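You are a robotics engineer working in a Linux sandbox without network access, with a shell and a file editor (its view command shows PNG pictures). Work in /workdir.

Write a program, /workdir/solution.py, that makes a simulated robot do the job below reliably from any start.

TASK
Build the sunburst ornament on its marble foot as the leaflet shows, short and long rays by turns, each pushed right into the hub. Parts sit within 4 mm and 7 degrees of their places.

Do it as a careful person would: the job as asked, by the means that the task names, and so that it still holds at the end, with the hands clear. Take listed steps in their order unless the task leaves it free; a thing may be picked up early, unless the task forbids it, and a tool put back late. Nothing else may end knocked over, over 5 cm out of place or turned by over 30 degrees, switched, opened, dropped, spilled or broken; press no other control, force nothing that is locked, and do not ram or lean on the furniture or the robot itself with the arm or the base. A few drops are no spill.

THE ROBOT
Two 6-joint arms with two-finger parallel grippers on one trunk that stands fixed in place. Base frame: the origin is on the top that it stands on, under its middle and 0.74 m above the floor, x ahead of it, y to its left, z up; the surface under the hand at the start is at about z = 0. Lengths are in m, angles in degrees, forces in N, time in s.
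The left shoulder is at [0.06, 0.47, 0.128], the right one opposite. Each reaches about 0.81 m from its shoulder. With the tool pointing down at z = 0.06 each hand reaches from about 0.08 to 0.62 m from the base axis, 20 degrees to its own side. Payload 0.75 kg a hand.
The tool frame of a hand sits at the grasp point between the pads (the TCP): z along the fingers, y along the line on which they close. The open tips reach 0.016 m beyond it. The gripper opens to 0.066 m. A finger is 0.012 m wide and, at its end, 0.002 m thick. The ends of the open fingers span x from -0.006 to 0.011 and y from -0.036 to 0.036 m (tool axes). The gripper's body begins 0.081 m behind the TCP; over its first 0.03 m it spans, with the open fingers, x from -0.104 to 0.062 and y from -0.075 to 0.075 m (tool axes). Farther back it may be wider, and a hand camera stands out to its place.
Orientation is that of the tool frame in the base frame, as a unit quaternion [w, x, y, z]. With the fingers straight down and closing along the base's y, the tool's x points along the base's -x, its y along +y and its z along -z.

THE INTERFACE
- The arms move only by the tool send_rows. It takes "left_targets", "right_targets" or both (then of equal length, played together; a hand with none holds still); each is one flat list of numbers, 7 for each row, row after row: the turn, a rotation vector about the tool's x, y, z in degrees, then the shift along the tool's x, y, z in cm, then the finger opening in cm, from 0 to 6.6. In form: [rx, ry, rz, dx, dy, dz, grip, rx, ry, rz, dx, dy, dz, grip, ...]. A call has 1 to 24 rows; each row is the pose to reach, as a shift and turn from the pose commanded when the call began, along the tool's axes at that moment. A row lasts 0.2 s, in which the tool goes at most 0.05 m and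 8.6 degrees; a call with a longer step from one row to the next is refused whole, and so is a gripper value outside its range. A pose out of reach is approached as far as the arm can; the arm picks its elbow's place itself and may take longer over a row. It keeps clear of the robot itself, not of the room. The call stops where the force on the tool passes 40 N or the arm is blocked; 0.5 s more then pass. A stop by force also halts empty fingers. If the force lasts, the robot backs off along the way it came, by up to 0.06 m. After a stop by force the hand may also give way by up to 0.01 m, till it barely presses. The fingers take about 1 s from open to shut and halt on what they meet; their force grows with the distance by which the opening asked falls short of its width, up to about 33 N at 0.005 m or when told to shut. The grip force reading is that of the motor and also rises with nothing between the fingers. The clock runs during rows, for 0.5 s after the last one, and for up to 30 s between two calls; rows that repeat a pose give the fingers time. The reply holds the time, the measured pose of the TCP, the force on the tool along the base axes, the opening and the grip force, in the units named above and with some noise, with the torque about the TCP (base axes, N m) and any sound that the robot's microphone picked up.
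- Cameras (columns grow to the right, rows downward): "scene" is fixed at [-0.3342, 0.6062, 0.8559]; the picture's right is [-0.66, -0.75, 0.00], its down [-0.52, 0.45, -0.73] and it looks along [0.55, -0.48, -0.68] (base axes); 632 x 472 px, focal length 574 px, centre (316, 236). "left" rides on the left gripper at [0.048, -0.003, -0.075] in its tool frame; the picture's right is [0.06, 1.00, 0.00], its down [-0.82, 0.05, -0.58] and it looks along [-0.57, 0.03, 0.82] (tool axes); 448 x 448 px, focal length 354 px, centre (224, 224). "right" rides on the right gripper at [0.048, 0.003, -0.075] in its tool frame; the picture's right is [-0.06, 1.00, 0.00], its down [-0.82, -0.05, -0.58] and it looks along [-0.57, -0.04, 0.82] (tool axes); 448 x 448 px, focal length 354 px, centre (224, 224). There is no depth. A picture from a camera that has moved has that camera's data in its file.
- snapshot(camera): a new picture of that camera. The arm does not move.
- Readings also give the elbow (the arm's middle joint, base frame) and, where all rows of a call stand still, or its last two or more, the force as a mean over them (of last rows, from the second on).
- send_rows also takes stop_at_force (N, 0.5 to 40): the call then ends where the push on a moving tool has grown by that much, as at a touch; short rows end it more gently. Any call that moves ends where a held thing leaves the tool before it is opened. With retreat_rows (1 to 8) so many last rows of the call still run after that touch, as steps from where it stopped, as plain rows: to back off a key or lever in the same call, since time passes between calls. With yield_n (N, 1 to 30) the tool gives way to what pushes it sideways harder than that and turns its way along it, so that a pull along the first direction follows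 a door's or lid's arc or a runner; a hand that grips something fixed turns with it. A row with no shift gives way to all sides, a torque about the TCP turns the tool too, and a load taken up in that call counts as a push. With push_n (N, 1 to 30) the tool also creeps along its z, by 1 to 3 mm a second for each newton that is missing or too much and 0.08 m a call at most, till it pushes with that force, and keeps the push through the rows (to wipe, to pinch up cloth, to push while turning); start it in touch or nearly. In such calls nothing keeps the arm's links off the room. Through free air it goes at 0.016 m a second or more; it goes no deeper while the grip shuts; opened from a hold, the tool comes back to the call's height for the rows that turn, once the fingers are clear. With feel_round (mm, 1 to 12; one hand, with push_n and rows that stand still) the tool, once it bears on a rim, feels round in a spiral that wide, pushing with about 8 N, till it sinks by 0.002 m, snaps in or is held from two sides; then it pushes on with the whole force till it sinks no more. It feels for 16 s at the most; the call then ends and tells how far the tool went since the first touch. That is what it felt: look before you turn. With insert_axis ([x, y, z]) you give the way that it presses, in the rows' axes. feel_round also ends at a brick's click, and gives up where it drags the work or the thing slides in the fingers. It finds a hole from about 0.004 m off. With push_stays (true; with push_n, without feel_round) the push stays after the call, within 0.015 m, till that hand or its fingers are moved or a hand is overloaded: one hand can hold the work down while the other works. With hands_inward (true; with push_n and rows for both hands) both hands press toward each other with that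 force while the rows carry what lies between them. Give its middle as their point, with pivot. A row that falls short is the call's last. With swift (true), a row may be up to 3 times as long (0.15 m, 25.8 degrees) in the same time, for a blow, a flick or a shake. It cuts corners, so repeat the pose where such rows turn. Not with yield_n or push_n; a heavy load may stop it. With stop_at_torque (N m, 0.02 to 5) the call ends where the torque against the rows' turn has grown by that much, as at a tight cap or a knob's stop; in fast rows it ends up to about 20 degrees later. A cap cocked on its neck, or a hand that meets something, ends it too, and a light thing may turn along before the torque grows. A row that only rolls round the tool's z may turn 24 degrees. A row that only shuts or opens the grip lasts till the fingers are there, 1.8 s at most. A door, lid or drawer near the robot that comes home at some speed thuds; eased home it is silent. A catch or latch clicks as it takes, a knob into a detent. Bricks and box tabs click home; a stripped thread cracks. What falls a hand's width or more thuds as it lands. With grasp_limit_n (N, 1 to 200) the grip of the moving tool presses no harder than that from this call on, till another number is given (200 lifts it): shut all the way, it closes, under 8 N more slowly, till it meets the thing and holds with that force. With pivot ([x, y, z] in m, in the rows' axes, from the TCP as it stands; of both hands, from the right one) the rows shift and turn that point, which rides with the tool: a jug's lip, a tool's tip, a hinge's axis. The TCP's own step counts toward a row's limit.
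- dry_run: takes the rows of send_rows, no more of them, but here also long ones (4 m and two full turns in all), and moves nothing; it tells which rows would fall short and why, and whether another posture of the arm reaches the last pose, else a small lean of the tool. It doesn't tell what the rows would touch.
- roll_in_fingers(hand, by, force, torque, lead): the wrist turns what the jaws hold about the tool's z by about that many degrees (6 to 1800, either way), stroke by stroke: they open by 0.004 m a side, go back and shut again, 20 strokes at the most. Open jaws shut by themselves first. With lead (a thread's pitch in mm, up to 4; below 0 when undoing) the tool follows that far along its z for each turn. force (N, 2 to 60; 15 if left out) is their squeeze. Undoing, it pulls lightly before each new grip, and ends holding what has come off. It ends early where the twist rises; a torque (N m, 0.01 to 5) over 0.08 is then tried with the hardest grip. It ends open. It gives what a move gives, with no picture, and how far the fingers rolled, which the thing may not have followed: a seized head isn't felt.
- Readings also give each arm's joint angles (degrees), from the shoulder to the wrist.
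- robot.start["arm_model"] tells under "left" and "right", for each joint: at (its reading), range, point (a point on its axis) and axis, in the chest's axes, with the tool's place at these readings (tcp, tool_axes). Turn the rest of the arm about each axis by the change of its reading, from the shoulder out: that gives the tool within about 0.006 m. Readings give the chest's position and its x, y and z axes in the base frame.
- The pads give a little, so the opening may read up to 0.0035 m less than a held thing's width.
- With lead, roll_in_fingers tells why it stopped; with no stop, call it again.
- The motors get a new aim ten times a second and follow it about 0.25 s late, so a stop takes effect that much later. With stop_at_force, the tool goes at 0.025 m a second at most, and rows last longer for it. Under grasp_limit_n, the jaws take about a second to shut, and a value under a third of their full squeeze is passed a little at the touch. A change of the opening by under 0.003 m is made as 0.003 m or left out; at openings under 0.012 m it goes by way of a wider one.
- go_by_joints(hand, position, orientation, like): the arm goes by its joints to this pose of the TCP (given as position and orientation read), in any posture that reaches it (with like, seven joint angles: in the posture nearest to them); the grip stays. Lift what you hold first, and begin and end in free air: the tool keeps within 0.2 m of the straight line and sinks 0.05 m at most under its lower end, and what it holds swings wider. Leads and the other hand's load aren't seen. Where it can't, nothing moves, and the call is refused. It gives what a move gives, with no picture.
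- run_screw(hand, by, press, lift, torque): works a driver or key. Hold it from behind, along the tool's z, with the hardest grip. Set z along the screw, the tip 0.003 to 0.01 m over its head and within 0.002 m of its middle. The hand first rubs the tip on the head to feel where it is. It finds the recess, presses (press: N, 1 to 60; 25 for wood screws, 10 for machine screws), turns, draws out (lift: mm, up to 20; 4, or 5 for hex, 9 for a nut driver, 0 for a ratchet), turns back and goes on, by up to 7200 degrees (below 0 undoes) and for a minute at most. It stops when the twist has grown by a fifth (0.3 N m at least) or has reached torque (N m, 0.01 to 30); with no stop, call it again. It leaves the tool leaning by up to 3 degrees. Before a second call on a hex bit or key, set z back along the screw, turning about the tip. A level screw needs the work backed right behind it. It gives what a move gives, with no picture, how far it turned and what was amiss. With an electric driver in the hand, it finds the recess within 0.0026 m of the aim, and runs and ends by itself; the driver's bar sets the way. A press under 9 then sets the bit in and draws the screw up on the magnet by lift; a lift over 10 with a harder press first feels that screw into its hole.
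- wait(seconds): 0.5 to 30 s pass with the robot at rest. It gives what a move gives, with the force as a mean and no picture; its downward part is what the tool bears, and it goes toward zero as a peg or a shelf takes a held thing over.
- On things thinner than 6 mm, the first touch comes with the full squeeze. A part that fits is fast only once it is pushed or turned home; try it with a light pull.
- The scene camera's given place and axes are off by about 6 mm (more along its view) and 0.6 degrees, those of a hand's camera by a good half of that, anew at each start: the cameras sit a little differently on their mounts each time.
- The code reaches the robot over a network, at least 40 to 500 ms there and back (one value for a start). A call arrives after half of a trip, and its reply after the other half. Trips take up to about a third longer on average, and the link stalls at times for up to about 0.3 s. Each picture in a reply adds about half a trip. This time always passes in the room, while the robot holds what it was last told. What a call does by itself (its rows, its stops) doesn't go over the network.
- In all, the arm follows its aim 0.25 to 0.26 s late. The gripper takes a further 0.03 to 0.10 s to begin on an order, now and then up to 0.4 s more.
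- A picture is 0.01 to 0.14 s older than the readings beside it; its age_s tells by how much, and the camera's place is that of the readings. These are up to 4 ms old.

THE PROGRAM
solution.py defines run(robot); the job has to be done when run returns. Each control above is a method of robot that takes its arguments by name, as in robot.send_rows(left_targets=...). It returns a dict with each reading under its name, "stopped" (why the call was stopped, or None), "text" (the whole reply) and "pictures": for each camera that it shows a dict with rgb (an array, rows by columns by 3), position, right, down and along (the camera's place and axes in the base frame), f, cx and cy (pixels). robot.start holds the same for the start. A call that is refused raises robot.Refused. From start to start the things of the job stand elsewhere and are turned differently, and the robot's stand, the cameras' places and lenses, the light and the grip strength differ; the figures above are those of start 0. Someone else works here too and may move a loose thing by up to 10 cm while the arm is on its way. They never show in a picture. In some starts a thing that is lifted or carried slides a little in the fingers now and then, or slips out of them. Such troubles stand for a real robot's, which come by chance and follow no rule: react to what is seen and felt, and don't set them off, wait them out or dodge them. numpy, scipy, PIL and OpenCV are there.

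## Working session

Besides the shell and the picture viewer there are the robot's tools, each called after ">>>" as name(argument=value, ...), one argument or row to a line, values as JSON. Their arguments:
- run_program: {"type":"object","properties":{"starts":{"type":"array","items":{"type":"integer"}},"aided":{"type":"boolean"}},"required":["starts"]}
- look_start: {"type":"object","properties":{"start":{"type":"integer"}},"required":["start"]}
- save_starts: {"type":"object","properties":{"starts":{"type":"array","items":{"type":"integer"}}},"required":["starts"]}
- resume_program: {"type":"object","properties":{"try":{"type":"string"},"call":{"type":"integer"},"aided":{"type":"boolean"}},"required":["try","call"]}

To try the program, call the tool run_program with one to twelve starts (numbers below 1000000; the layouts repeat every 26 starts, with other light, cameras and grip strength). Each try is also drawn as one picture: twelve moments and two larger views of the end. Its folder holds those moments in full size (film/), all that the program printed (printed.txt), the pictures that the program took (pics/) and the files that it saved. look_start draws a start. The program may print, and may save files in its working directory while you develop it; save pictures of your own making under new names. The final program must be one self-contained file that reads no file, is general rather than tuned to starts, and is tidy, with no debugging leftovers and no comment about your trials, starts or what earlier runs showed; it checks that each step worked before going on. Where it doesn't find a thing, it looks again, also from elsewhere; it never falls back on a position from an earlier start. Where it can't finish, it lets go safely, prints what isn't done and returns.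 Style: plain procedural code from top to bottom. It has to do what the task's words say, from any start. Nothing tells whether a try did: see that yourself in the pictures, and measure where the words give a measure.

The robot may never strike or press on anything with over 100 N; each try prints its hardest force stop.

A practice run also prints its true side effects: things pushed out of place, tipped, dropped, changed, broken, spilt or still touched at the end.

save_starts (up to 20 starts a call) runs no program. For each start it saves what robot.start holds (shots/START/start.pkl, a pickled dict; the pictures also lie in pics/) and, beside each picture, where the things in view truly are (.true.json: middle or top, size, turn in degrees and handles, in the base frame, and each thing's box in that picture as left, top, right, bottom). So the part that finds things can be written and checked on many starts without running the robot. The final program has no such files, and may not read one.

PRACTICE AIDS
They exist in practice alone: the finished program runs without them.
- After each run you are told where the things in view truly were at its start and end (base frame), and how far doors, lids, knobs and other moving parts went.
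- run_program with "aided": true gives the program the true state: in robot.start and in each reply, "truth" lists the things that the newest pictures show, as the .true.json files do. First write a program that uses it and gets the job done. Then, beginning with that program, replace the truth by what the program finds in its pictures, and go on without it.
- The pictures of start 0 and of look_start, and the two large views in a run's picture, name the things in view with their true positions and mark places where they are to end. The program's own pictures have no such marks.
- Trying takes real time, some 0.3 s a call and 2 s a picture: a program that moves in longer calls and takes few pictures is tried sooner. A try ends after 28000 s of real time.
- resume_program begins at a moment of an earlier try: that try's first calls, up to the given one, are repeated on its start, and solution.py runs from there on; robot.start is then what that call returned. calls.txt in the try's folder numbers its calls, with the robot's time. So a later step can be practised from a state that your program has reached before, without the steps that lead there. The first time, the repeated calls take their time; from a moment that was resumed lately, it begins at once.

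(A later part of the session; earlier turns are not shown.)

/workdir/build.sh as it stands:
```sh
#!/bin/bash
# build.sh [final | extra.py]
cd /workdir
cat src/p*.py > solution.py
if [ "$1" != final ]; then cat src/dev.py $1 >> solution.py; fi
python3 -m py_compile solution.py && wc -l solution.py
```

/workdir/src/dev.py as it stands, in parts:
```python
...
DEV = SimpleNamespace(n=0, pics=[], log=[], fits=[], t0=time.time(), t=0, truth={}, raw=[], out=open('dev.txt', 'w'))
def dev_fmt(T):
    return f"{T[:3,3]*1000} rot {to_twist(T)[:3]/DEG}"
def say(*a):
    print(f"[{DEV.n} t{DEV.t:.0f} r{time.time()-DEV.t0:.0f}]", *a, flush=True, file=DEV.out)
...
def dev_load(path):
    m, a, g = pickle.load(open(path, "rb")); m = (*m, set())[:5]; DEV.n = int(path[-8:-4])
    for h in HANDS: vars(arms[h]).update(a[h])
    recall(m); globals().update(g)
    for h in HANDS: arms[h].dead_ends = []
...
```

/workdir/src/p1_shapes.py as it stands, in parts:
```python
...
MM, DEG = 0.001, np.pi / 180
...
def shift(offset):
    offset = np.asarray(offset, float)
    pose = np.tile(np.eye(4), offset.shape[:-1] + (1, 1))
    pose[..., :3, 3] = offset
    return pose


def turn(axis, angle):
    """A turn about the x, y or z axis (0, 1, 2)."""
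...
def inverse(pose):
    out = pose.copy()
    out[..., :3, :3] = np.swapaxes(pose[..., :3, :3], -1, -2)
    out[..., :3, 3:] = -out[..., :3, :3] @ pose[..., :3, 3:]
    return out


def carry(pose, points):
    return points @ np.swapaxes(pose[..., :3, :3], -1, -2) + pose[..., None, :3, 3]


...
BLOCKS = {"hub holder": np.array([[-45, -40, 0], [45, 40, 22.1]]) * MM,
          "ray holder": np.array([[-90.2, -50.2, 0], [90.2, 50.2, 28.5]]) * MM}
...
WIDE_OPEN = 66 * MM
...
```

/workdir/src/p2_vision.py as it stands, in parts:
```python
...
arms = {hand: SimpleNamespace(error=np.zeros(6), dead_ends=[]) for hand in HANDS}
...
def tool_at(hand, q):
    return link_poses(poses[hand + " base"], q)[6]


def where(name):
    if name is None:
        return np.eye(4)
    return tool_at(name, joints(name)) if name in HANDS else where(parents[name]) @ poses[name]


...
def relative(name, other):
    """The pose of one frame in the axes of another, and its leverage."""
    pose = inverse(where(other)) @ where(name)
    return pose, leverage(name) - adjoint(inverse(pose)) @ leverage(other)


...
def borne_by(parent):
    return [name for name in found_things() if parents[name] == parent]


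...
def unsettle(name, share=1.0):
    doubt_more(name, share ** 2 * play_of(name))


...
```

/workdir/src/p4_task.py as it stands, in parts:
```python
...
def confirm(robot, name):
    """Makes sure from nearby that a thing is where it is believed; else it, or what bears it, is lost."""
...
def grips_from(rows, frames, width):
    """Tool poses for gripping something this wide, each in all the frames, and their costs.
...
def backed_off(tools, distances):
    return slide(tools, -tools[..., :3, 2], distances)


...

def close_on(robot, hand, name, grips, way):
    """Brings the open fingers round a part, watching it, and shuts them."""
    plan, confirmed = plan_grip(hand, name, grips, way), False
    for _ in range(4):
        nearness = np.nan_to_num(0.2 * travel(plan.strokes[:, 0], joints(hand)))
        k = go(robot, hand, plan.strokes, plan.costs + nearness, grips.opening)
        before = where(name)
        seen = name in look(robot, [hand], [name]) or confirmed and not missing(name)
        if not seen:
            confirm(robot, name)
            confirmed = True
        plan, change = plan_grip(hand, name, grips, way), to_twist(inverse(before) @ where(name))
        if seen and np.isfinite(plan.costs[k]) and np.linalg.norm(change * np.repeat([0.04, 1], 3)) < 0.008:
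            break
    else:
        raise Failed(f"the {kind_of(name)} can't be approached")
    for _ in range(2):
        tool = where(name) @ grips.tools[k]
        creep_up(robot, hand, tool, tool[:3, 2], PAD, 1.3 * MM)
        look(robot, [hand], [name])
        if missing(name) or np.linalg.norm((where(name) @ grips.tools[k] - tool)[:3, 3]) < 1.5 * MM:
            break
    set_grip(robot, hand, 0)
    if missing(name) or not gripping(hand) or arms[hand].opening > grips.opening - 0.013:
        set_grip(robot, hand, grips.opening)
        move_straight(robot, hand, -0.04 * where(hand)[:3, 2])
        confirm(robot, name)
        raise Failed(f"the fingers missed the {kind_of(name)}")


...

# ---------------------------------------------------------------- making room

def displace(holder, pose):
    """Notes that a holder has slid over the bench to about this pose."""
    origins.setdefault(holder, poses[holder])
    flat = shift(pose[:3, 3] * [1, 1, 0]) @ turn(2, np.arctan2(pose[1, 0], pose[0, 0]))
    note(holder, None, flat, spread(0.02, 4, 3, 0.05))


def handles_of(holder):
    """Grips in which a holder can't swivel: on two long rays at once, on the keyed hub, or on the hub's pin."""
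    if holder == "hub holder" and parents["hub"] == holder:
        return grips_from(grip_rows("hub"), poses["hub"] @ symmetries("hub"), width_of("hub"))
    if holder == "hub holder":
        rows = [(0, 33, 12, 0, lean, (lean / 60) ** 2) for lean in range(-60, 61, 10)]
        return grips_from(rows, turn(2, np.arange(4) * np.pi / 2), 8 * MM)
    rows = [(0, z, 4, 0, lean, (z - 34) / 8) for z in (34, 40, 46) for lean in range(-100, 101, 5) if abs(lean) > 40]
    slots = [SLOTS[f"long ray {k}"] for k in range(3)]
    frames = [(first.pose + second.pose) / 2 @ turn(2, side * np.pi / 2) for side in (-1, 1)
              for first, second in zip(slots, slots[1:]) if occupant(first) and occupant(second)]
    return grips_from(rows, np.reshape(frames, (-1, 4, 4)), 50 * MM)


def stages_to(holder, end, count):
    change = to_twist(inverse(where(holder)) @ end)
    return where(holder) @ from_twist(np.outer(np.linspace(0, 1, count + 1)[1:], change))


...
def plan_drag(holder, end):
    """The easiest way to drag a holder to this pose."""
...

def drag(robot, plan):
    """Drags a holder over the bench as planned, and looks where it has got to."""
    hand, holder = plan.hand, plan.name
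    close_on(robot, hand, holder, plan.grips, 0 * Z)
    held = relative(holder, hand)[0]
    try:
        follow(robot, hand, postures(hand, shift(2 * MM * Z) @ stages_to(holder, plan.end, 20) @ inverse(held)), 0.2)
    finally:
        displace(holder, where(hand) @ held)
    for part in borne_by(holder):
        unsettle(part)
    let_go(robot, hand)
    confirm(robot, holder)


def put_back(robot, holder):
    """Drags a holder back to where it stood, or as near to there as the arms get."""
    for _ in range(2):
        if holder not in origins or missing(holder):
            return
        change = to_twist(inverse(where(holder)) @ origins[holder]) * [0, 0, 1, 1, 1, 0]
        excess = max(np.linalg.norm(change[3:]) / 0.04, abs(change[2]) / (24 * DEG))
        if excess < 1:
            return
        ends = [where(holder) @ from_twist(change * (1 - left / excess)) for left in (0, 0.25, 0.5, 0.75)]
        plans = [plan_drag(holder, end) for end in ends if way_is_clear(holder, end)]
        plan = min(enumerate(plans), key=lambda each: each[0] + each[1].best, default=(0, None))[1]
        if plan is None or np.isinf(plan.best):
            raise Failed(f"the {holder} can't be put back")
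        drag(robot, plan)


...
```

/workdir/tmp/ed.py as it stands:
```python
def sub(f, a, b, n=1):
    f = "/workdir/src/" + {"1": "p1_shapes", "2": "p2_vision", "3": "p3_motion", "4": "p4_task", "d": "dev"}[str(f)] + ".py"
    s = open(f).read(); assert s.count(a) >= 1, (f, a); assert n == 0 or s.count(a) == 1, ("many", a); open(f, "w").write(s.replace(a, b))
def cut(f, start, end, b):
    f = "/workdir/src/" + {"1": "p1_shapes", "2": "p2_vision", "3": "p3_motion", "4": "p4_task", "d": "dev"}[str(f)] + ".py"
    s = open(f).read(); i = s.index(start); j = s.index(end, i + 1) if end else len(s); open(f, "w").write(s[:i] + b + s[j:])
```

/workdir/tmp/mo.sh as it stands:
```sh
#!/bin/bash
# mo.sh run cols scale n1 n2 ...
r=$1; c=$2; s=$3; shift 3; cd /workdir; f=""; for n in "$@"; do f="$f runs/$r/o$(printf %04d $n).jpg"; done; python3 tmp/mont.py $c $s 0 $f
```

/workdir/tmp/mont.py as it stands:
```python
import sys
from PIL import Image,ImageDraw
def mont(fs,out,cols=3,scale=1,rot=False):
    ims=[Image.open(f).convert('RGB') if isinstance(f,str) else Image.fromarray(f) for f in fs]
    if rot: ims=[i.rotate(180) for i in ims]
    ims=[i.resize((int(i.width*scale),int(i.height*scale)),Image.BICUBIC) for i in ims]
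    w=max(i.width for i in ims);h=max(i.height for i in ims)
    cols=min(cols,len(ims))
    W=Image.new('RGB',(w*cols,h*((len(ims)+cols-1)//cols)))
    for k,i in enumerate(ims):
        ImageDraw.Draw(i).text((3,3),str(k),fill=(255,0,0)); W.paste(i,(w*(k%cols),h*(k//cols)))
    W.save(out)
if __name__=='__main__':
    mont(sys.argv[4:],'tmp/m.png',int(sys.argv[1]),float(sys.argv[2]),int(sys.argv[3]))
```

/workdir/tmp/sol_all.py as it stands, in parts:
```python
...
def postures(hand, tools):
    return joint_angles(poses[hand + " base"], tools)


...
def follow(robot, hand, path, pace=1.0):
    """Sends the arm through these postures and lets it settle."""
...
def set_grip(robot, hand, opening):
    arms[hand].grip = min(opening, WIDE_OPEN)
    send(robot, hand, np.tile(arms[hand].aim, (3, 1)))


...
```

```bash
cd /workdir && cat tmp/lg.sh; for s in 19 22 25; do echo "== $s"; grep -E "TROUBLE|DRAG|dragged|PUTDOWN|ROOM|PASS|RAKE|raked|STOW|AGAIN|SEARCH|CONFIRM|REPLY|PICK|dry|FITTED|in hand" runs/027_start$s/dev.txt | cut -c1-150 | awk 'NR<=70'; done
```

```text
#!/bin/bash
# lg.sh run from to [pattern]: compact log
awk -v a=$2 -v b=$3 '{n=substr($1,2)+0} n>=a && n<=b' /workdir/runs/$1/dev.txt | grep -v "stops so far: ., the hardest at .. N'\]$" | grep -E "${4:-.}" | sed -E 's/ t[0-9]+ r[0-9]+\]/]/; s/ off \[.*\] w/ w/; s/\(entry [0-9]+\) //; s/(leaflet|hubH|rH|largebead|smallbead):[0-9.\/]+ ?//g' | tr -s ' ' | cut -c1-${W:-190}
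== 19
[29 t53 r66] PICK large bead left skew 0
[31 t59 r71] dry: left hand would fall short: row 14, 15 (row 14: the arm would meet the robot's body; short by 0.019 m and 0.0 degrees; no clear post
[32 t59 r71] dry: left hand would fall short: row 23, 24 (row 23: the arm would meet the robot's body; short by 0.037 m and 0.0 degrees; no clear post
[34 t62 r74] dry: left hand would fall short: row 23, 24 (row 23: the arm would meet the robot's body; short by 0.017 m and 0.0 degrees; no clear post
[44 t76 r95]   in hand pad [-0.29  0.22  0.74] lean 42 roll -0 w 36.7
[69 t112 r155] FITTED large bead 0 [ 0.26 -0.39  1.04] True hub [-0.11  0.17 62.45] rot [-0.14  0.28  0.09]
[69 t112 r160] PICK small bead left skew 0
[80 t135 r188]   in hand pad [-0.48  0.55 -1.09] lean 42 roll -1 w 26.3
[102 t164 r238] FITTED small bead 0 [-0.99  0.18  0.72] True hub [-0.13  0.24 62.45] rot [-0.06  0.22  0.12]
[102 t164 r239] PICK hub right skew 0
[114 t188 r267]   in hand pad [-0.78 -0.46 10.07] lean 65 roll 1 w 17.6
[136 t224 r336] FITTED hub 0 [-0.61  0.24  0.42] True hub [ -0.27   0.22 125.42] rot [0.03 0.49 1.08]
[136 t224 r337] PICK short ray 3 right skew 0
[147 t247 r364]   in hand pad [-0.6  -0.71 65.19] lean -60 roll -0 w 11.8
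[168 t272 r415] FITTED short ray 3 1 [ 0.47 -0.05  0.25] True hub [  0.05   0.55 125.73] rot [-0.94  0.77  0.98]
[168 t272 r436] ROOM ['short ray 0', 'short ray 1', 'short ray 2'] 18 True 20s
[168 t272 r436] DRAG ray holder right [240.   0.   0.] turn 0 cost 2.3
[179 t323 r489] CONFIRM ray holder
[190 t340 r513]   dragged [213.73   0.19   0.07] turn -26.2
[190 t340 r513] CHECKPOINT dragged
[190 t340 r514] PICK short ray 0 left skew 0
[200 t360 r539]   in hand pad [ 4.43  2.2  61.92] lean -38 roll -0 w 11.8
[219 t386 r596] FITTED short ray 0 -1 [ 1.15 -0.41  0.8 ] True hub [  0.55  -0.06 124.87] rot [-0.05  0.27  0.76]
[219 t386 r599] PICK short ray 1 right skew 0
[228 t407 r626]   in hand pad [-0.16  1.26 55.96] lean -9 roll -1 w 11.5
[257 t450 r727] FITTED short ray 1 3 [-0.73 -0.56  0.22] True hub [  0.29  -0.09 125.01] rot [-0.07  0.27 -1.89]
[257 t450 r728] PICK short ray 2 right skew 0
[269 t482 r767]   in hand pad [ 0.61 -0.51 54.51] lean 1 roll -1 w 9.5
[269 t482 r767] PASS short ray 2 right
[269 t482 r771] TROUBLE Failed('the right arm finds no way there') lost set()
[269 t482 r771] PASS short ray 2 right
[269 t482 r774] TROUBLE Failed('the right arm finds no way there') lost set()
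[269 t482 r774] PASS short ray 2 right
[269 t482 r776] TROUBLE Failed('the right arm finds no way there') lost set()
[269 t482 r776] PASS short ray 2 right
[269 t482 r779] TROUBLE Failed('the right arm finds no way there') lost set()
[269 t482 r779] PASS short ray 2 right
[269 t482 r781] TROUBLE Failed('the right arm finds no way there') lost set()
[269 t482 r781] PUTDOWN short ray 2 right
[275 t508 r813] DRAG ray holder right [-212.2     0.35    0.01] turn 26 cost 3.0
[286 t538 r854] CONFIRM ray holder
[294 t555 r878]   dragged [-234.7    19.2     0.03] turn 31.3
[294 t555 r878] CHECKPOINT dragged
[294 t555 r880] PICK long ray 2 right skew 0
[299 t566 r893] CONFIRM long ray 2
[301 t570 r897] REPLY stopped in row 6 (right hand): the force on the tool passed its limit at 44 N (the readings are from after the stop); the comman
[312 t591 r928] TROUBLE Failed('the long ray is not where it was') lost {'long ray 2'}
[312 t591 r928] SEARCH long ray 2
[334 t637 r995] PICK long ray 0 right skew 0
[346 t666 r1032]   in hand pad [ 1.31 -4.52 93.38] lean -30 roll 1 w 11.5
[368 t709 r1113] FITTED long ray 0 2 [-0.64  0.45  0.34] True hub [  1.35   0.05 125.5 ] rot [-0.23  2.28 -0.01]
[368 t709 r1113] TROUBLE Failed("the ray holder can't be put back") lost set()
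[368 t709 r1114] PICK long ray 1 right skew 0
[379 t729 r1135]   in hand pad [  1.05  -1.   100.7 ] lean -81 roll 0 w 11.5
[402 t771 r1204] FITTED long ray 1 -2 [0.31 0.23 0.81] True hub [  1.35  -0.61 125.19] rot [-0.04  0.66 -0.3 ]
[402 t771 r1204] TROUBLE Failed("the ray holder can't be put back") lost set()
[402 t771 r1206] PICK long ray 2 right skew 0
[411 t789 r1228]   in hand pad [ 1.   -2.75 94.25] lean -42 roll -0 w 11.5
[431 t821 r1292] FITTED long ray 2 0 [0.36 0.38 0.32] True hub [  0.89  -0.17 125.07] rot [-0.14  0.62 -0.41]
[442 t852 r1327] ROOM ['short ray 2'] 18 False 0s
[442 t852 r1327] TROUBLE Failed('no short ray is in reach') lost set()
[442 t852 r1328] ROOM ['short ray 2'] 18 False 0s
[442 t852 r1328] TROUBLE Failed('no short ray is in reach') lost set()
[442 t852 r1330] ROOM ['short ray 2'] 18 False 0s
[442 t852 r1331] TROUBLE Failed('no short ray is in reach') lost set()
[442 t852 r1332] ROOM ['short ray 2'] 18 False 0s
[442 t852 r1332] TROUBLE Failed('no short ray is in reach') lost set()
[442 t852 r1333] ROOM ['short ray 2'] 18 False 0s
[442 t852 r1333] TROUBLE Failed('no short ray is in reach') lost set()
[442 t852 r1333] TROUBLE Failed("the ray holder can't be put back") lost set()
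== 22
[28 t51 r66] PICK large bead left skew 0
[38 t70 r89]   in hand pad [ 0.23  0.14 -0.58] lean 42 roll 1 w 36.4
[64 t106 r147] FITTED large bead 0 [0.44 0.4  0.59] True hub [-0.15  0.   62.72] rot [ 0.22 -0.01 -0.1 ]
[64 t106 r187] ROOM ['small bead'] 18 True 37s
[64 t106 r187] DRAG hub holder left [34.64 20.    0.  ] turn 0 cost 1.6
[74 t156 r230] CONFIRM hub holder
[78 t162 r237]   dragged [32.4  21.18 -0.24] turn -0.4
[78 t162 r237] CHECKPOINT dragged
[78 t162 r237] PICK small bead left skew 0
[80 t165 r240] dry: left hand would fall short: row 23, 24 (row 23: the arm would meet the robot's body; short by 0.023 m and 0.0 degrees; no clear po
[80 t165 r240] TROUBLE Failed('the left arm finds no way there') lost set()
[80 t165 r270] ROOM ['small bead'] 18 False 28s
[80 t165 r270] RAKE small bead
[80 t165 r272] PICK long ray 0 left skew 0
[92 t218 r324]   in hand pad [ 0.3  -0.11 98.77] lean -73 roll 0 w 11.5
[124 t273 r412] STOW long ray 0
[150 t318 r483] SEARCH small bead
[156 t334 r499]   raked [-1.82 93.32 10.6 ] rot [  -0.     -0.   -164.36]
[156 t334 r500] CHECKPOINT raked
[156 t334 r500] PICK small bead left skew 0
[158 t337 r503] dry: left hand would fall short: row 23, 24 (row 23: the arm would meet the robot's body; short by 0.007 m and 0.0 degrees; no clear p
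[166 t351 r521] REPLY None ["left hand out of reach, approached as far as the arm can: row 5 (row 5: the arm would meet the robot's body; short by 0.0
[167 t352 r522] TROUBLE Failed('the left arm stopped: out of reach') lost set()
[167 t352 r524] PICK small bead left skew 0
[171 t358 r532] REPLY None ["left hand out of reach, approached as far as the arm can: row 5 (row 5: the arm would meet the robot's body; short by 0.0
[172 t359 r533] TROUBLE Failed('the left arm stopped: out of reach') lost set()
[172 t359 r535] PICK small bead left skew 0
[176 t366 r544] REPLY None ["left hand out of reach, approached as far as the arm can: row 5 (row 5: the arm would meet the robot's body; short by 0.0
[177 t367 r546] TROUBLE Failed('the left arm stopped: out of reach') lost set()
[177 t367 r548] PICK small bead left skew 0
[181 t374 r557] REPLY None ["left hand out of reach, approached as far as the arm can: row 5 (row 5: the arm would meet the robot's body; short by 0.0
[182 t375 r558] TROUBLE Failed('the left arm stopped: out of reach') lost set()
[191 t395 r585] PICK small bead left skew 0
[193 t403 r592] dry: left hand would fall short: row 23, 24 (row 23: the arm would meet the robot's body; short by 0.005 m and 0.0 degrees; no clear p
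[197 t412 r605] REPLY None ["left hand out of reach, approached as far as the arm can: row 7 (row 7: the arm would meet the robot's body; short by 0.0
[198 t413 r605] TROUBLE Failed('the left arm stopped: out of reach') lost set()
[198 t413 r609] PICK small bead left skew 0
[199 t413 r614] dry: left hand would fall short: row 6 (row 6: the arm would meet the robot's body; short by 0.013 m and 0.0 degrees; no clear posture
[203 t423 r620] REPLY None ["left hand out of reach, approached as far as the arm can: row 7 (row 7: the arm would meet the robot's body; short by 0.0
[204 t424 r621] TROUBLE Failed('the left arm stopped: out of reach') lost set()
[204 t424 r624] PICK small bead left skew 0
[205 t424 r628] dry: left hand would fall short: row 6 (row 6: the arm would meet the robot's body; short by 0.015 m and 0.0 degrees; no clear posture
[209 t432 r635] REPLY None ["left hand out of reach, approached as far as the arm can: row 7 (row 7: the arm would meet the robot's body; short by 0.0
[210 t433 r636] TROUBLE Failed('the left arm stopped: out of reach') lost set()
[210 t433 r639] PICK small bead left skew 0
[211 t433 r642] dry: left hand would fall short: row 6 (row 6: the arm would meet the robot's body; short by 0.015 m and 0.0 degrees; no clear posture
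[222 t452 r662]   in hand pad [ 1.26 -0.74  3.14] lean 26 roll 12 w 25.6
[262 t532 r810] FITTED small bead 0 [-0.04 -0.51  0.23] True hub [-0.54  0.29 62.81] rot [ 0.18 -0.85 -0.21]
[262 t532 r811] PICK hub left skew 0
[273 t555 r839]   in hand pad [ 1.18 -0.01 10.96] lean 39 roll 1 w 17.6
[295 t595 r910] FITTED hub 0 [-0.11  0.45  0.24] True hub [  0.42   0.39 125.23] rot [ 0.07  0.76 -0.09]
[295 t595 r912] PICK short ray 0 right skew 0
[305 t616 r937]   in hand pad [ 3.11 -5.78 61.5 ] lean -70 roll -0 w 10.1
[326 t646 r997] FITTED short ray 0 1 [-0.92  0.26  0.46] True hub [  0.56   0.35 124.68] rot [0.21 0.96 0.01]
[326 t646 r1032] ROOM ['short ray 1', 'short ray 2', 'short ray 3'] 18 True 34s
[326 t646 r1032] DRAG ray holder right [240.   0.   0.] turn 0 cost 2.2
[340 t712 r1089] CONFIRM ray holder
[344 t721 r1100]   dragged [227.17  12.19  -0.22] turn -8.3
[344 t721 r1100] CHECKPOINT dragged
[344 t721 r1101] PICK short ray 1 left skew 0
[357 t749 r1128]   in hand pad [ 5.5   2.4  57.64] lean -51 roll -2 w 9.4
[382 t793 r1202] FITTED short ray 1 -1 [ 0.15 -0.43  0.92] True hub [ -0.13   0.   124.75] rot [-0.54 -0.75  0.03]
[382 t793 r1205] PICK short ray 2 right skew 0
[393 t823 r1237]   in hand pad [-0.54  0.27 56.05] lean -10 roll -2 w 11.2
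[421 t874 r1327] FITTED short ray 2 3 [-1.42  1.88  0.77] True hub [  0.31   0.46 125.26] rot [-0.24  1.37 -0.06]
[421 t874 r1331] PICK short ray 3 right skew 0
[430 t897 r1355]   in hand pad [ 0.78  0.31 55.07] lean -9 roll -1 w 11.2
[430 t897 r1355] PASS short ray 3 right
[430 t897 r1361] TROUBLE Failed('the right arm finds no way there') lost set()
[430 t897 r1361] PASS short ray 3 right
== 25
[30 t66 r74] PICK large bead right skew 0
[39 t84 r96]   in hand pad [ 0.42  0.29 -1.94] lean 24 roll -1 w 37.2
[61 t118 r157] FITTED large bead 0 [-0.98  0.08 -0.07] True hub [-0.33  0.27 62.9 ] rot [-0.02  0.49 -0.09]
[61 t118 r191] ROOM ['small bead'] 18 True 32s
[61 t118 r191] DRAG hub holder left [69.28 40.    0.  ] turn 0 cost 2.1
[71 t171 r239] CONFIRM hub holder
[76 t180 r249]   dragged [66.46 40.07  0.07] turn -0.4
[76 t180 r249] CHECKPOINT dragged
[76 t180 r249] PICK small bead left skew 0
[86 t197 r270]   in hand pad [ 0.08  0.25 -0.75] lean -53 roll 0 w 26.4
[107 t228 r322] FITTED small bead 0 [ 0.56 -0.44  0.3 ] True hub [-0.51  0.31 62.32] rot [-0.55 -0.43 -0.51]
[107 t228 r322] PICK hub left skew 0
[117 t249 r347]   in hand pad [ 0.66  0.07 10.25] lean 45 roll 0 w 17.6
[140 t291 r414] FITTED hub 0 [ 0.09 -0.14  0.33] True hub [  0.86  -0.06 125.32] rot [-0.12  1.11 -0.22]
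[140 t291 r414] DRAG hub holder left [-67.04 -39.97  -0.  ] turn 0 cost 3.3
[152 t318 r437] CONFIRM hub holder
[156 t322 r442]   dragged [-66.73 -41.63  -0.01] turn 0.4
[156 t322 r442] CHECKPOINT dragged
[156 t322 r443] PICK short ray 3 right skew 0
[166 t341 r463]   in hand pad [-1.89 -2.16 57.95] lean 29 roll 0 w 11.2
[195 t389 r559] FITTED short ray 3 1 [-0.48 -0.31  0.81] True hub [  0.61  -0.07 124.91] rot [-0.17  1.29  0.11]
[195 t389 r614] ROOM ['short ray 0', 'short ray 1', 'short ray 2'] 14.533138467200382 True 55s
[195 t389 r614] DRAG ray holder right [ 207.85 -120.      0.  ] turn 0 cost 2.2
[199 t425 r642] CONFIRM ray holder
[213 t462 r692] CONFIRM ray holder
[216 t466 r700]   dragged [ 195.55 -107.98    0.17] turn -7.4
[216 t466 r700] CHECKPOINT dragged
[216 t466 r702] PICK short ray 2 right skew 0
[225 t482 r725]   in hand pad [-4.48  0.1  58.99] lean -51 roll 1 w 11.2
[245 t518 r794] FITTED short ray 2 -1 [ 0.78 -0.53  0.36] True hub [  0.81  -0.04 125.14] rot [-0.04  1.38 -0.18]
[245 t518 r797] PICK short ray 1 right skew 0
[254 t539 r823]   in hand pad [-0.32  0.12 55.98] lean -10 roll 2 w 11.2
[274 t580 r901] FITTED short ray 1 3 [-0.38 -0.03  0.72] True hub [  0.56  -0.1  125.93] rot [-0.18  1.26 -0.33]
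[274 t580 r903] PICK short ray 0 left skew 0
[288 t619 r941]   in hand pad [ 6.29 -1.2  61.18] lean -71 roll 0 w 10.0
[328 t703 r1087] FITTED short ray 0 -3 [0.01 0.01 0.35] True hub [  0.57   0.23 125.45] rot [-0.39  0.92 -0.72]
[328 t703 r1087] DRAG ray holder right [-195.52  106.31    0.02] turn 7 cost 2.4
[338 t737 r1120] CONFIRM ray holder
[348 t756 r1144] TROUBLE Failed('the ray holder is not where it was') lost {'ray holder'}
[348 t756 r1144] SEARCH ray holder
[352 t771 r1160] PICK long ray 2 right skew 0
[361 t791 r1181]   in hand pad [-2.99  1.42 92.31] lean -19 roll 0 w 11.2
[384 t833 r1266] FITTED long ray 2 2 [-0.34 -0.23  0.47] True hub [  1.23   0.68 125.6 ] rot [-0.43  2.47 -0.48]
[384 t833 r1266] TROUBLE Failed("the ray holder can't be put back") lost set()
[384 t833 r1267] PICK long ray 1 right skew 0
[395 t861 r1295]   in hand pad [ -0.34   0.07 101.55] lean 80 roll 0 w 11.2
[418 t912 r1389] FITTED long ray 1 -2 [0.43 0.19 0.51] True hub [ -0.03   0.04 125.32] rot [-0.03  0.37 -0.29]
[418 t912 r1389] TROUBLE Failed("the ray holder can't be put back") lost set()
[418 t912 r1391] PICK long ray 0 right skew 0
[430 t941 r1425]   in hand pad [-2.7   1.2  91.92] lean -29 roll 0 w 11.2
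[449 t972 r1494] FITTED long ray 0 0 [ 0.44 -0.21  0.18] True hub [ -0.87   0.41 125.41] rot [ 0.13 -0.65 -0.27]
[459 t1000 r1521] TROUBLE Failed("the ray holder can't be put back") lost set()
```

```bash
cd /workdir && W=170 tmp/lg.sh 027_start25 326 353 | head -50; ls runs/027_start25 | tr '\n' ' ' | cut -c1-1500
```

```text
[328] pic 327 left sr0:0.68/1 sr0:0.68/1 sr0:0.71/1 sr0:0.70/1 sr0:0.70/1 sr2:0.58/3
[328] pic 328 right foot:0.87/4 hub:0.46/1 hub:0.48/1 hub:0.48/0 sr0:0.60/1 sr0:0.62/1 sr0:0.58/1 sr0:0.60/1 sr0:0.63/1 sr2:0.37/1
[328] seen [0.01 0.01 0.35] tilt 2.9 +-0.26
[328] FITTED short ray 0 -3 [0.01 0.01 0.35] True hub [ 0.57 0.23 125.45] rot [-0.39 0.92 -0.72]
[328] CHECKPOINT fitted short ray 0
[328] DRAG ray holder right [-195.52 106.31 0.02] turn 7 cost 2.4
[330] go close_on right [ 16. 29. 97. 18. 106. 17.] cost 2.7 best 2.7 of 23
[331] pic 331 right lr0:0.89/1 lr1:0.79/7 lr2:0.74/5
[332] creep 1 calls; miss [-0.93 0.16 0.11] rot [ 0.13 -0.12 0.32]
[333] pic 333 right lr1:0.65/5 lr2:0.67/4
[334] grip right 0 -> 40.4 mm 33.0 N
[337] grip right 16 -> 16.4 mm 0.1 N
[338] CONFIRM ray holder
[341] grip right 66 -> 65.6 mm 0.1 N
[341] go move_to_view right [ 68. 6. 104. 26. 95. 68.] cost 1.2 best 1.2 of 65
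[342] pic 342 right lr0:0.09/1 lr1:0.18/2 lr2:0.27/1
[344] go move_to_view right [ 23. -4. 145. 46. 86. -28.] cost 1.4 best 1.4 of 50
[345] pic 345 right foot:0.60/7 lr0:0.31/10 lr1:0.84/0 lr2:0.08/3
[347] go move_to_view right [ 47. 30. 97. 40. 99. 134.] cost 2.2 best 2.2 of 50
[348] pic 348 right lr0:0.17/9 lr1:0.28/11 lr2:0.23/12
[348] TROUBLE Failed('the ray holder is not where it was') lost {'ray holder'}
[348] CHECKPOINT recovered
[348] SEARCH ray holder
[351] go move_to_view right [ 71. -20. 110. 20. 98. 47.] cost 1.5 best 1.5 of 132
[352] PICK long ray 2 right skew 0
[352] pic 352 right foot:0.72/3 lr0:0.13/2 lr1:0.17/5 lr2:0.52/6 lr0:0.12/1 lr1:0.11/2 lr2:0.08/0 <discover ray holder 0.55> sr1:0.56/3 lr0:0.11/2 lr1:0.14/5 lr2:0.55/1
[353] grip right 29 -> 28.8 mm 0.1 N
calls.txt ck0030.pkl ck0061.pkl ck0076.pkl ck0107.pkl ck0140.pkl ck0156.pkl ck0195.pkl ck0216.pkl ck0245.pkl ck0274.pkl ck0328.pkl ck0348.pkl ck0384.pkl ck0418.pkl ck0449.pkl ck0459.pkl dev.txt film film.png log.pkl o0009.jpg o0012.jpg o0016.jpg o0019.jpg o0024.jpg o0027.jpg o0030.jpg o0034.jpg o0036.jpg o0039.jpg o0044.jpg o0045.jpg o0047.jpg o0048.jpg o0050.jpg o0057.jpg o0060.jpg o0061.jpg o0065.jpg o0067.jpg o0076.jpg o0080.jpg o0083.jpg o0086.jpg o0092.jpg o0093.jpg o0095.jpg o0096.jpg o0098.jpg o0103.jpg o0106.jpg o0107.jpg o0112.jpg o0114.jpg o0117.jpg o0123.jpg o0124.jpg o0129.jpg o0130.jpg o0133.jpg o0136.jpg o0139.jpg o0140.jpg o0144.jpg o0148.jpg o0156.jpg o0161.jpg o0163.jpg o0166.jpg o0171.jpg o0172.jpg o0176.jpg o0177.jpg o0180.jpg o0181.jpg o0184.jpg o0185.jpg o0188.jpg o0191.jpg o0194.jpg o0195.jpg o0199.jpg o0202.jpg o0205.jpg o0208.jpg o0216.jpg o0220.jpg o0222.jpg o0225.jpg o0231.jpg o0232.jpg o0235.jpg o0236.jpg o0238.jpg o0241.jpg o0244.jpg o0245.jpg o0249.jpg o0251.jpg o0254.jpg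 o0260.jpg o0261.jpg o0264.jpg o0265.jpg o0267.jpg o0270.jpg o0273.jpg o0274.jpg o0281.jpg o0285.jpg o0288.jpg o0296.jpg o0297.jpg o0301.jpg o0302.jpg o0305.jpg o0306.jpg o0313.jpg o0314.jpg o0318.jpg o0319.jpg o0321.jpg o0324.jpg o0327.jpg o0328.jpg o0331.jpg o0333.jpg o0342.jpg o0345.jpg o0348.jpg o0352.jpg o0356.jpg o0358.jpg o0361.jpg o0367.jpg o0368.jpg o0370.jpg o0371.jpg o0374.jpg o0375.jpg o0377.jpg o0380.jpg o0383.jpg o0384.jpg o0389.jpg o0392.jpg o0395.jpg o0403.jpg o040
```

```bash
cd /workdir && tmp/mo.sh 027_start25 3 0.55 331 333 342 345 348 352; grep -E "grip (right|left) [0-9]+ ->" runs/027_start25/dev.txt | awk '{n=substr($1,2)+0} (n>=199&&n<=213)||(n>=330&&n<=340)'; for s in 19 22; do echo; grep -A14 -E "DRAG ray" runs/027_start$s/dev.txt | grep -E "DRAG|grip|go close" ; done
```

```text
[209 t448 r669] grip right 0 -> 42.4 mm 32.5 N
[212 t460 r690] grip right 68 -> 66.0 mm 0.2 N
[334 t724 r1105] grip right 0 -> 40.4 mm 33.0 N
[337 t735 r1119] grip right 16 -> 16.4 mm 0.1 N

[168 t272 r436] DRAG ray holder right [240.   0.   0.] turn 0 cost 2.3
[171 t300 r453] grip right 66 -> 65.8 mm 0.0 N
[171 t300 r453] go close_on right [  62.   10.  123.   46.   77. -136.] cost 2.5 best 2.5 of 44
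[175 t310 r467] grip right 0 -> 42.8 mm 20.6 N
[178 t321 r487] grip right 16 -> 16.5 mm 0.1 N
[182 t327 r493] grip right 66 -> 65.8 mm 0.1 N
[275 t508 r813] DRAG ray holder right [-212.2     0.35    0.01] turn 26 cost 3.0
[278 t513 r816] grip right 66 -> 66.1 mm 0.1 N
[278 t513 r816] go close_on right [  22.   25.  114.   47.   92. -148.] cost 3.2 best 3.2 of 47
[282 t525 r834] grip right 0 -> 43.4 mm 21.8 N
[285 t536 r852] grip right 45 -> 44.8 mm 0.1 N
[289 t544 r862] grip right 66 -> 66.1 mm 0.1 N

[326 t646 r1032] DRAG ray holder right [240.   0.   0.] turn 0 cost 2.2
[329 t681 r1053] grip right 66 -> 65.9 mm 0.0 N
[329 t681 r1053] go close_on right [  51.   -6.  140.   45.   71. -134.] cost 2.4 best 2.4 of 50
[336 t698 r1073] grip right 0 -> 42.5 mm 32.8 N
[339 t710 r1088] grip right 68 -> 65.5 mm 0.0 N
[345 t726 r1104] grip left 29 -> 28.4 mm 0.1 N
[435 t930 r1417] DRAG ray holder right [-226.78  -10.89    0.05] turn 8 cost 2.1
[438 t934 r1422] grip right 66 -> 65.9 mm 0.1 N
[438 t934 r1422] go close_on right [ 23.  24. 101.  37.  91.  40.] cost 2.3 best 2.3 of 60
[443 t949 r1445] grip right 0 -> 41.0 mm 32.9 N
[446 t960 r1464] grip right 63 -> 62.3 mm 0.0 N
[450 t969 r1473] grip right 66 -> 65.5 mm 0.0 N
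```

View /workdir/tmp/m.png

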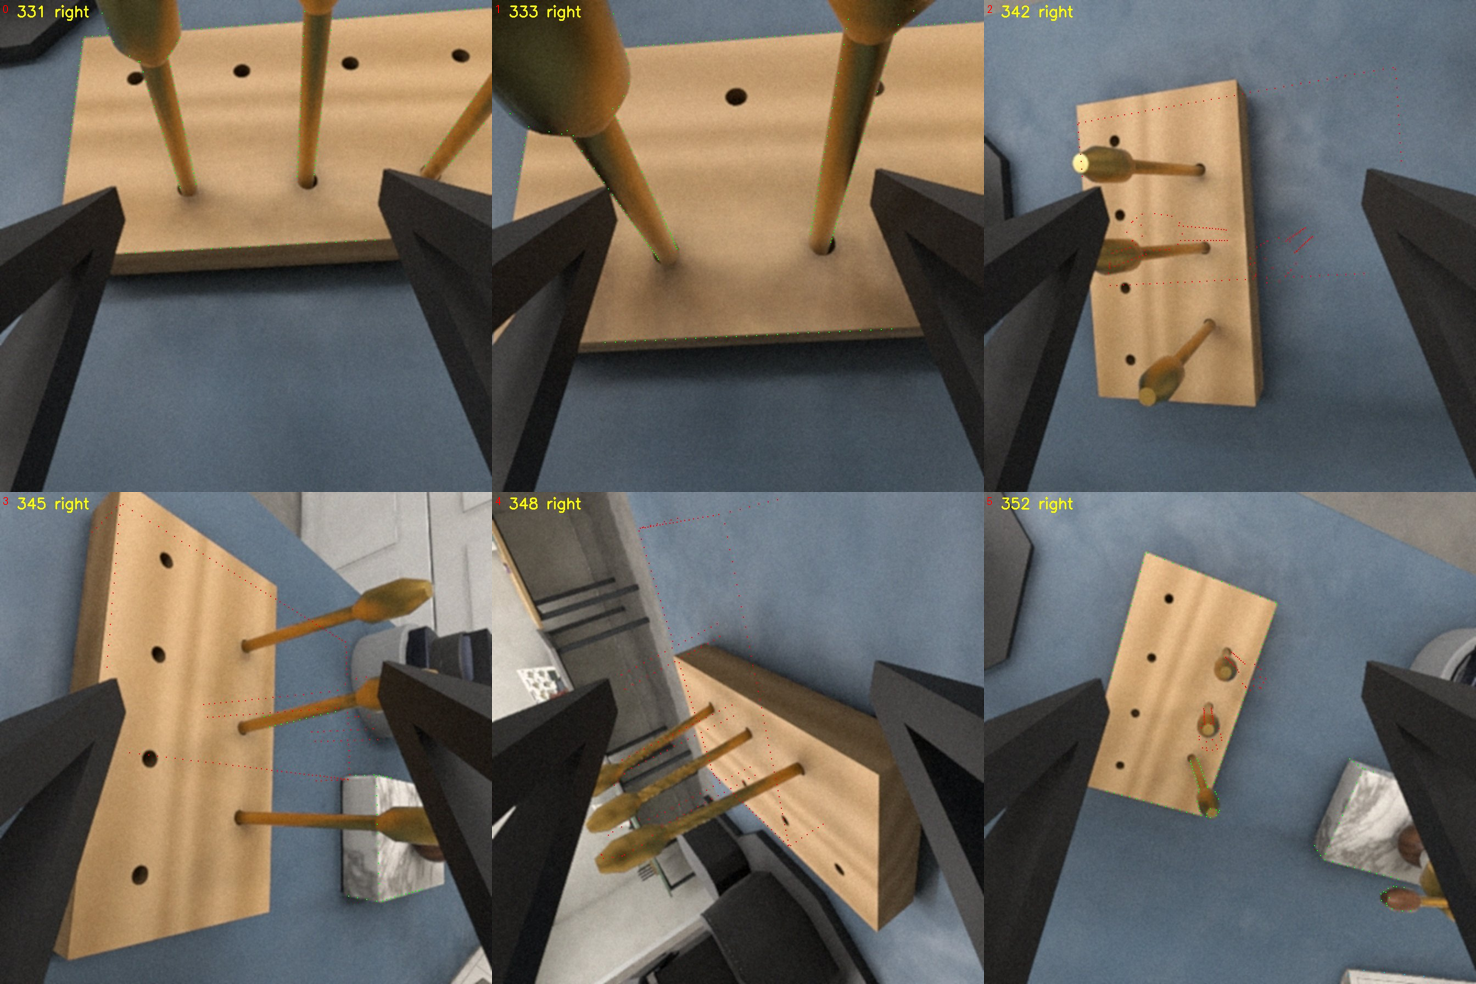

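```bash
cd /workdir && cp -r src src_027 && cat tmp/ed.py && cat tmp/x_rel.py && cat tmp/load.py && cat tmp/feas.py && grep -E "ray holder on|foot on|hub holder on" runs/027_start{19,22,25}/dev.txt | cut -c1-150
```

```text
def sub(f, a, b, n=1):
    f = "/workdir/src/" + {"1": "p1_shapes", "2": "p2_vision", "3": "p3_motion", "4": "p4_task", "d": "dev"}[str(f)] + ".py"
    s = open(f).read(); assert s.count(a) >= 1, (f, a); assert n == 0 or s.count(a) == 1, ("many", a); open(f, "w").write(s.replace(a, b))
def cut(f, start, end, b):
    f = "/workdir/src/" + {"1": "p1_shapes", "2": "p2_vision", "3": "p3_motion", "4": "p4_task", "d": "dev"}[str(f)] + ".py"
    s = open(f).read(); i = s.index(start); j = s.index(end, i + 1) if end else len(s); open(f, "w").write(s[:i] + b + s[j:])
def dev_raw(run, n):
    raw = pickle.load(open(f"/workdir/runs/{run}/raw.pkl", "rb")); _, h, m, a = [r for r in raw if r[0] == n][0]; DEV.n = n
    for g in HANDS: vars(arms[g]).update(a[g])
    recall(m)
def dev_main(robot):
    dev_raw("022_start7", 419); hand = "right"; name = "short ray 0"; DEV.last = robot.start
    look(robot, ["left"], [name]); hand_over(name, "hub"); unsettle(name, 1.5)
    def rep(): say("ray in tool", dev_fmt(relative(name, hand)[0] @ shift(0.065 * Z)), "up in tool", where(hand)[2, :3], DEV.last["right_contact_force"])
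    rep(); set_grip(robot, hand, arms[hand].opening + 0.014); look(robot, ["left", "right"], [name]); rep()
    for _ in range(4):
        move_straight(robot, hand, -0.01 * where(hand)[:3, 2]); look(robot, ["left", "right"], [name]); rep()
import sys,glob,types,pickle,time,os
sys.path.insert(0,'/workdir/tmp')
src=''.join(open(f).read() for f in sorted(glob.glob('/workdir/src/p*.py')))
if open('/workdir/tmp/sol_all.py').read()!=src:
    open(f'/tmp/s{os.getpid()}','w').write(src); os.system(f'mv /tmp/s{os.getpid()} /workdir/tmp/sol_all.py')
from sol_all import *
import sol_all as M
from mont import mont
RAYS=[n for n in SLOTS if n!='hub']
np.set_printoptions(precision=3,suppress=True,linewidth=170)
def campose(d):
    T=shift(d['position']); u,_,v=np.linalg.svd(np.stack([d['right'],d['down'],d['along']],1)); T[:3,:3]=u@v; return T
def overlay(pic,rgb,names,scale=2,ok={}):
    im=cv2.resize(np.ascontiguousarray(rgb),None,fx=scale,fy=scale,interpolation=cv2.INTER_CUBIC)
    cam=where(pic.hand+' camera')
    for n in names:
        if n not in poses: continue
        T=inverse(cam)@where(n); rows,_=showing(pic,kind_of(n),T,cam,hiding(pic.hand,[n]))
        col=(0,200,255) if ok.get(n) is None else (0,255,0) if ok[n] else (255,0,0)
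        for u,v in pixels(pic,carry(T,rows[:,:3])):
            x,y=int(round((u+0.5)*scale-1)),int(round((v+0.5)*scale-1)); im[y:y+2,x:x+2]=col
    return im
import json
from PIL import Image
def ck(path):
    m,a,g=pickle.load(open(path,'rb'))
    for h in HANDS: vars(arms[h]).update(a[h])
    recall((*m,set())[:5]); vars(M).update(g)
def loadpic(run,n):
    f=[f for f in glob.glob(f'{run}/pics/{n:03d}_*.json') if 'true' not in f][0]; d=json.load(open(f)); h=f.split('_')[-1][:-5]
    d['rgb']=np.array(Image.open(f[:-5]+'.png').convert('RGB')); return h,d
def replay(run,n):
    raw=pickle.load(open(run+'/raw.pkl','rb')); fs=[f for f in sorted(glob.glob(run+'/pics/*.png'),key=lambda f:int(os.path.basename(f).split('_')[0])) if '/000_' not in f and 'scene' not in f]
    fs=fs[len(fs)-len(raw):]
    k=[r[0] for r in raw].index(n); _,h,m,a=raw[k]
    for g in HANDS: vars(arms[g]).update(a[g])
    recall((*m,set())[:5]); d=json.load(open(fs[k][:-4]+'.json')); d=dict(d); d['rgb']=np.array(Image.open(fs[k]).convert('RGB'))
    d.setdefault('cx',224); d.setdefault('cy',224)
    p=picture_from(h,d); p.rgb=d['rgb']; return p
from truth import *
def seq(s,jit=None,upto=10):
    setup(s); origins.clear(); out=[]; t0=time.time(); tag=['']
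    if jit: jit()
    def drag(robot,p):
        a=where(p.name); tag[0]+=f"<{p.name[0]} {((p.end-a)[:2,3]*1000).round()} {to_twist(inverse(a)@p.end)[2]/DEG:.0f} {p.hand[0]}{p.best:.1f}>"; displace(p.name,p.end)
    def pick(robot,hand,name,grips):
        plan=plan_grip(hand,name,grips,way_out(name)); b=parents[name]
        note(name,hand,inverse(turn(2,-grips.skew)@grips.tools[plan.costs.argmin()]),0)
        if grips.skew: displace(b,poses[b]@turn(2,.8*grips.skew)); tag[0]+=f"<sk{grips.skew/DEG:.0f}>"
        tag[0]+=f"{hand[0]}{plan.best:.1f}"
    M.drag,M.pick=drag,pick
    for seat in SEATS[:upto]:
        tag[0]=''; t=time.time()
        names=[n for n in THINGS if kind_of(n)==seat.kind and parents[n]!=seat.bearer]
        try:
            if seat.kind in RAY_LENGTH: put_back(None,"hub holder" if seat.kind=="short ray" else "ray holder")
        except Failed as e: tag[0]+='<NOBACK>'
        try:
            name=fetch(None,names,seat); own=carrying_strokes(parents[name],name,seat)[2].min(); tag[0]+='P' if own>AWKWARD else f'/{own:.0f}' if own>4 else ''
        except Failed as e: name=names[0]; tag[0]+='FAIL'
        out.append(tag[0]+(f"({time.time()-t:.0f}s)" if time.time()-t>8 else ''))
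        note(name,seat.bearer,seat.pose,0)
    print(s,*out,f"{time.time()-t0:.0f}s",flush=True)
if __name__=='__main__':
    for s in map(int,sys.argv[1:]): seq(s)
runs/027_start19/dev.txt:[29 t53 r65]    foot on None [140.92  -3.52  -0.12] rot [ -0.02   0.1  -90.38]
runs/027_start19/dev.txt:[29 t53 r65]    hub holder on None [141.96 149.18  -0.05] rot [  0.02   0.   -50.48]
runs/027_start19/dev.txt:[29 t53 r65]    ray holder on None [   4.39 -184.32   -0.  ] rot [ -0.02  -0.   -95.03]
runs/027_start19/dev.txt:[456 t904 r1393]    foot on None [142.29  -1.16  -0.03] rot [ -0.12   0.14 -89.85]
runs/027_start19/dev.txt:[456 t904 r1393]    hub holder on None [142.1  149.64  -0.08] rot [  0.08   0.01 -49.8 ]
runs/027_start19/dev.txt:[456 t904 r1393]    ray holder on None [  56.12 -166.78   -0.01] rot [  -0.06   -0.14 -144.84]
runs/027_start22/dev.txt:[28 t51 r65]    foot on None [142.83   3.53   1.36] rot [ -0.1   -0.32 -90.  ]
runs/027_start22/dev.txt:[28 t51 r65]    hub holder on None [186.92 191.35   0.23] rot [ -0.07  -0.04 -63.84]
runs/027_start22/dev.txt:[28 t51 r65]    ray holder on None [  33.25 -229.88    0.08] rot [   0.05    0.04 -109.72]
runs/027_start22/dev.txt:[571 t1225 r1870]    foot on None [140.1    3.     0.49] rot [  0.04   0.03 -90.53]
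runs/027_start22/dev.txt:[571 t1225 r1870]    hub holder on None [219.2  208.99   0.07] rot [  0.01   0.01 -64.67]
runs/027_start22/dev.txt:[571 t1225 r1870]    ray holder on None [  47.78 -236.6     0.13] rot [ -0.05  -0.05 -89.05]
runs/027_start25/dev.txt:[30 t66 r72]    foot on None [149.51  -1.92   0.08] rot [ -0.04   0.04 -89.33]
runs/027_start25/dev.txt:[30 t66 r72]    hub holder on None [ 72.4  235.54  -0.07] rot [   0.03    0.02 -112.37]
runs/027_start25/dev.txt:[30 t66 r72]    ray holder on None [  61.42 -200.65   -0.05] rot [ -0.01   0.01 -86.76]
runs/027_start25/dev.txt:[460 t1007 r1525]    foot on None [149.6   -2.04  -0.22] rot [ -0.11   0.1  -89.4 ]
runs/027_start25/dev.txt:[460 t1007 r1525]    hub holder on None [ 73.44 232.63  -0.01] rot [   0.      0.01 -112.45]
runs/027_start25/dev.txt:[460 t1007 r1525]    ray holder on None [  98.46 -240.6     0.08] rot [-0.02  0.05  1.29]
```

```bash
cd /workdir/tmp && cat > e.py <<'EOF'
from ed import *
sub(4, '''def close_on(robot, hand, name, grips, way):
    """Brings the open fingers round a part, watching it, and shuts them."""
''', '''def approach(robot, hand, name, grips, way):
    """Brings the open fingers to one of the grips on a thing, watching it."""
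''')
sub(4, '''            break
    set_grip(robot, hand, 0)
''', '''            break


def close_on(robot, hand, name, grips, way):
    """Brings the open fingers round a part and shuts them."""
    approach(robot, hand, name, grips, way)
    set_grip(robot, hand, 0)
''')
cut(4, "def handles_of(holder):", "def stages_to", '''def handles_of(holder):
    """Poses from which both open fingertips come down on a holder's top; pressed so, it can't swivel."""
    half = BLOCKS[holder][1]
    spots = np.array(list(product(np.linspace(-1, 1, 9), np.linspace(-1, 1, 7), [1]))) * (half - [0.012, 0.012, -HOVER])
    frames = (shift(spots)[:, None] @ turn(2, np.arange(0, 360, 18) * DEG)).reshape(-1, 4, 4)
    tips = carry(frames, np.outer([-1, 1], Y) * WIDE_OPEN / 2)[..., :2]
    frames = frames[(np.abs(tips) < half[:2] - 9 * MM).all((1, 2))]
    rows = [(0, 5 * abs(np.sin(lean * DEG)), 17, 0, lean, (lean / 50) ** 2) for lean in range(-66, 67, 11)]
    grips = grips_from(rows, frames, 50 * MM)
    grips.costs += np.tile(np.linalg.norm(frames[:, :2, 3], axis=1) / 0.04, len(rows))
    return grips


''')
sub(4, '''# ---------------------------------------------------------------- making room
''', '''# ---------------------------------------------------------------- making room

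HOVER, PRESS = 7 * MM, 10 * MM  # the soft arm presses with about a newton for each millimetre

''')
cut(4, "def drag(robot, plan):", "def put_back", '''def drag(robot, plan):
    """Drags a holder over the bench under the fingertips, and looks where it has got to."""
    hand, holder = plan.hand, plan.name
    approach(robot, hand, holder, plan.grips, 0 * Z)
    held = relative(holder, hand)[0]
    tools = np.concatenate([where(holder)[None], stages_to(holder, plan.end, 20)]) @ inverse(held)
    try:
        follow(robot, hand, postures(hand, shift(-(HOVER + PRESS) * Z) @ tools[[0, *range(len(tools))]]), 0.2)
        follow(robot, hand, postures(hand, backed_off(tools[-1], [0, 0, 0.02, 0.04])), 0.3)
    finally:
        displace(holder, tools[np.linalg.norm((tools - where(hand))[:, :2, 3], axis=1).argmin()] @ held)
    for part in borne_by(holder):
        unsettle(part)
    confirm(robot, holder)


''')
EOF
python3 e.py && cd .. && cat > tmp/x_drag.py <<'EOF'
def dev_main(robot):
    dev_load("/workdir/runs/027_start25/ck0195.pkl"); DEV.last = robot.start
    _f = follow
    def f(robot, hand, path, *a):
        _f(robot, hand, path, *a); say("   F", DEV.last[hand + "_contact_force"], "at", where(hand)[:3, 3] * 1000, "goal", tool_at(hand, arms[hand].goal + arms[hand].error)[:3, 3] * 1000)
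    globals()["follow"] = f
    h = "ray holder"
    p = plan_drag(h, shift([0.2, -0.06, 0]) @ where(h)); say("grip", dev_fmt(p.grips.tools[p.costs.argmin()])); drag(robot, p)
    put_back(robot, h)
    h = "hub holder"
    p = plan_drag(h, shift([0.1, 0, 0]) @ where(h) @ turn(2, 25 * DEG)); drag(robot, p)
    put_back(robot, h)
EOF
./build.sh tmp/x_drag.py
```

```text
2322 solution.py
```

>>> resume_program(
  try="027_start25",
  call=195,
)

```text
start 25: the program ran to its end; ended at 431 s after 19 calls; force stops 0; side effects: none; picture: runs/028_start25/film.png
truly, at the start (base frame, m): large bead middle [0.266, -0.088, 0.016], turned -8.0 degrees; small bead middle [-0.031, 0.162, 0.011], turned 53.0 degrees; round hub middle [0.066, 0.237, 0.064], turned -113.0 degrees; short ray middle [0.021, -0.133, 0.049], turned -87.0 degrees; long ray middle [0.073, -0.155, 0.066], turned -87.0 degrees; short ray middle [0.023, -0.177, 0.049], turned -87.0 degrees; long ray middle [0.074, -0.196, 0.066], turned -87.0 degrees; short ray middle [0.025, -0.221, 0.049], turned -87.0 degrees; long ray middle [0.08, -0.241, 0.066], turned -87.0 degrees; short ray middle [0.027, -0.265, 0.049], turned -87.0 degrees; leaflet middle [0.391, 0.247, 0.133], turned -84.0 degrees; ray holder middle [0.05, -0.198, 0.014], turned -87.0 degrees
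truly, at the end (base frame, m): large bead middle [0.14, 0.0, 0.048], turned -3.0 degrees; small bead middle [0.14, 0.0, 0.075], turned 95.0 degrees; round hub middle [0.14, 0.0, 0.126], turned -90.0 degrees; short ray middle [0.023, -0.133, 0.049], turned -88.0 degrees; long ray middle [0.08, -0.157, 0.066], turned -104.0 degrees; short ray middle [0.024, -0.177, 0.049], turned -88.0 degrees; long ray middle [0.077, -0.197, 0.066], turned -88.0 degrees; short ray middle [0.026, -0.22, 0.049], turned -88.0 degrees; long ray middle [0.082, -0.243, 0.066], turned -87.0 degrees; short ray middle [0.139, -0.027, 0.179], turned -103.0 degrees; ray holder middle [0.051, -0.198, 0.014], turned -88.0 degrees; marble foot middle [0.14, 0.0, 0.053], turned -90.0 degrees; hub holder middle [0.066, 0.235, 0.019], turned -113.0 degrees; leaflet middle [0.391, 0.247, 0.133], turned -84.0 degrees
CRASH Failed('the ray holder is not where it was')
```

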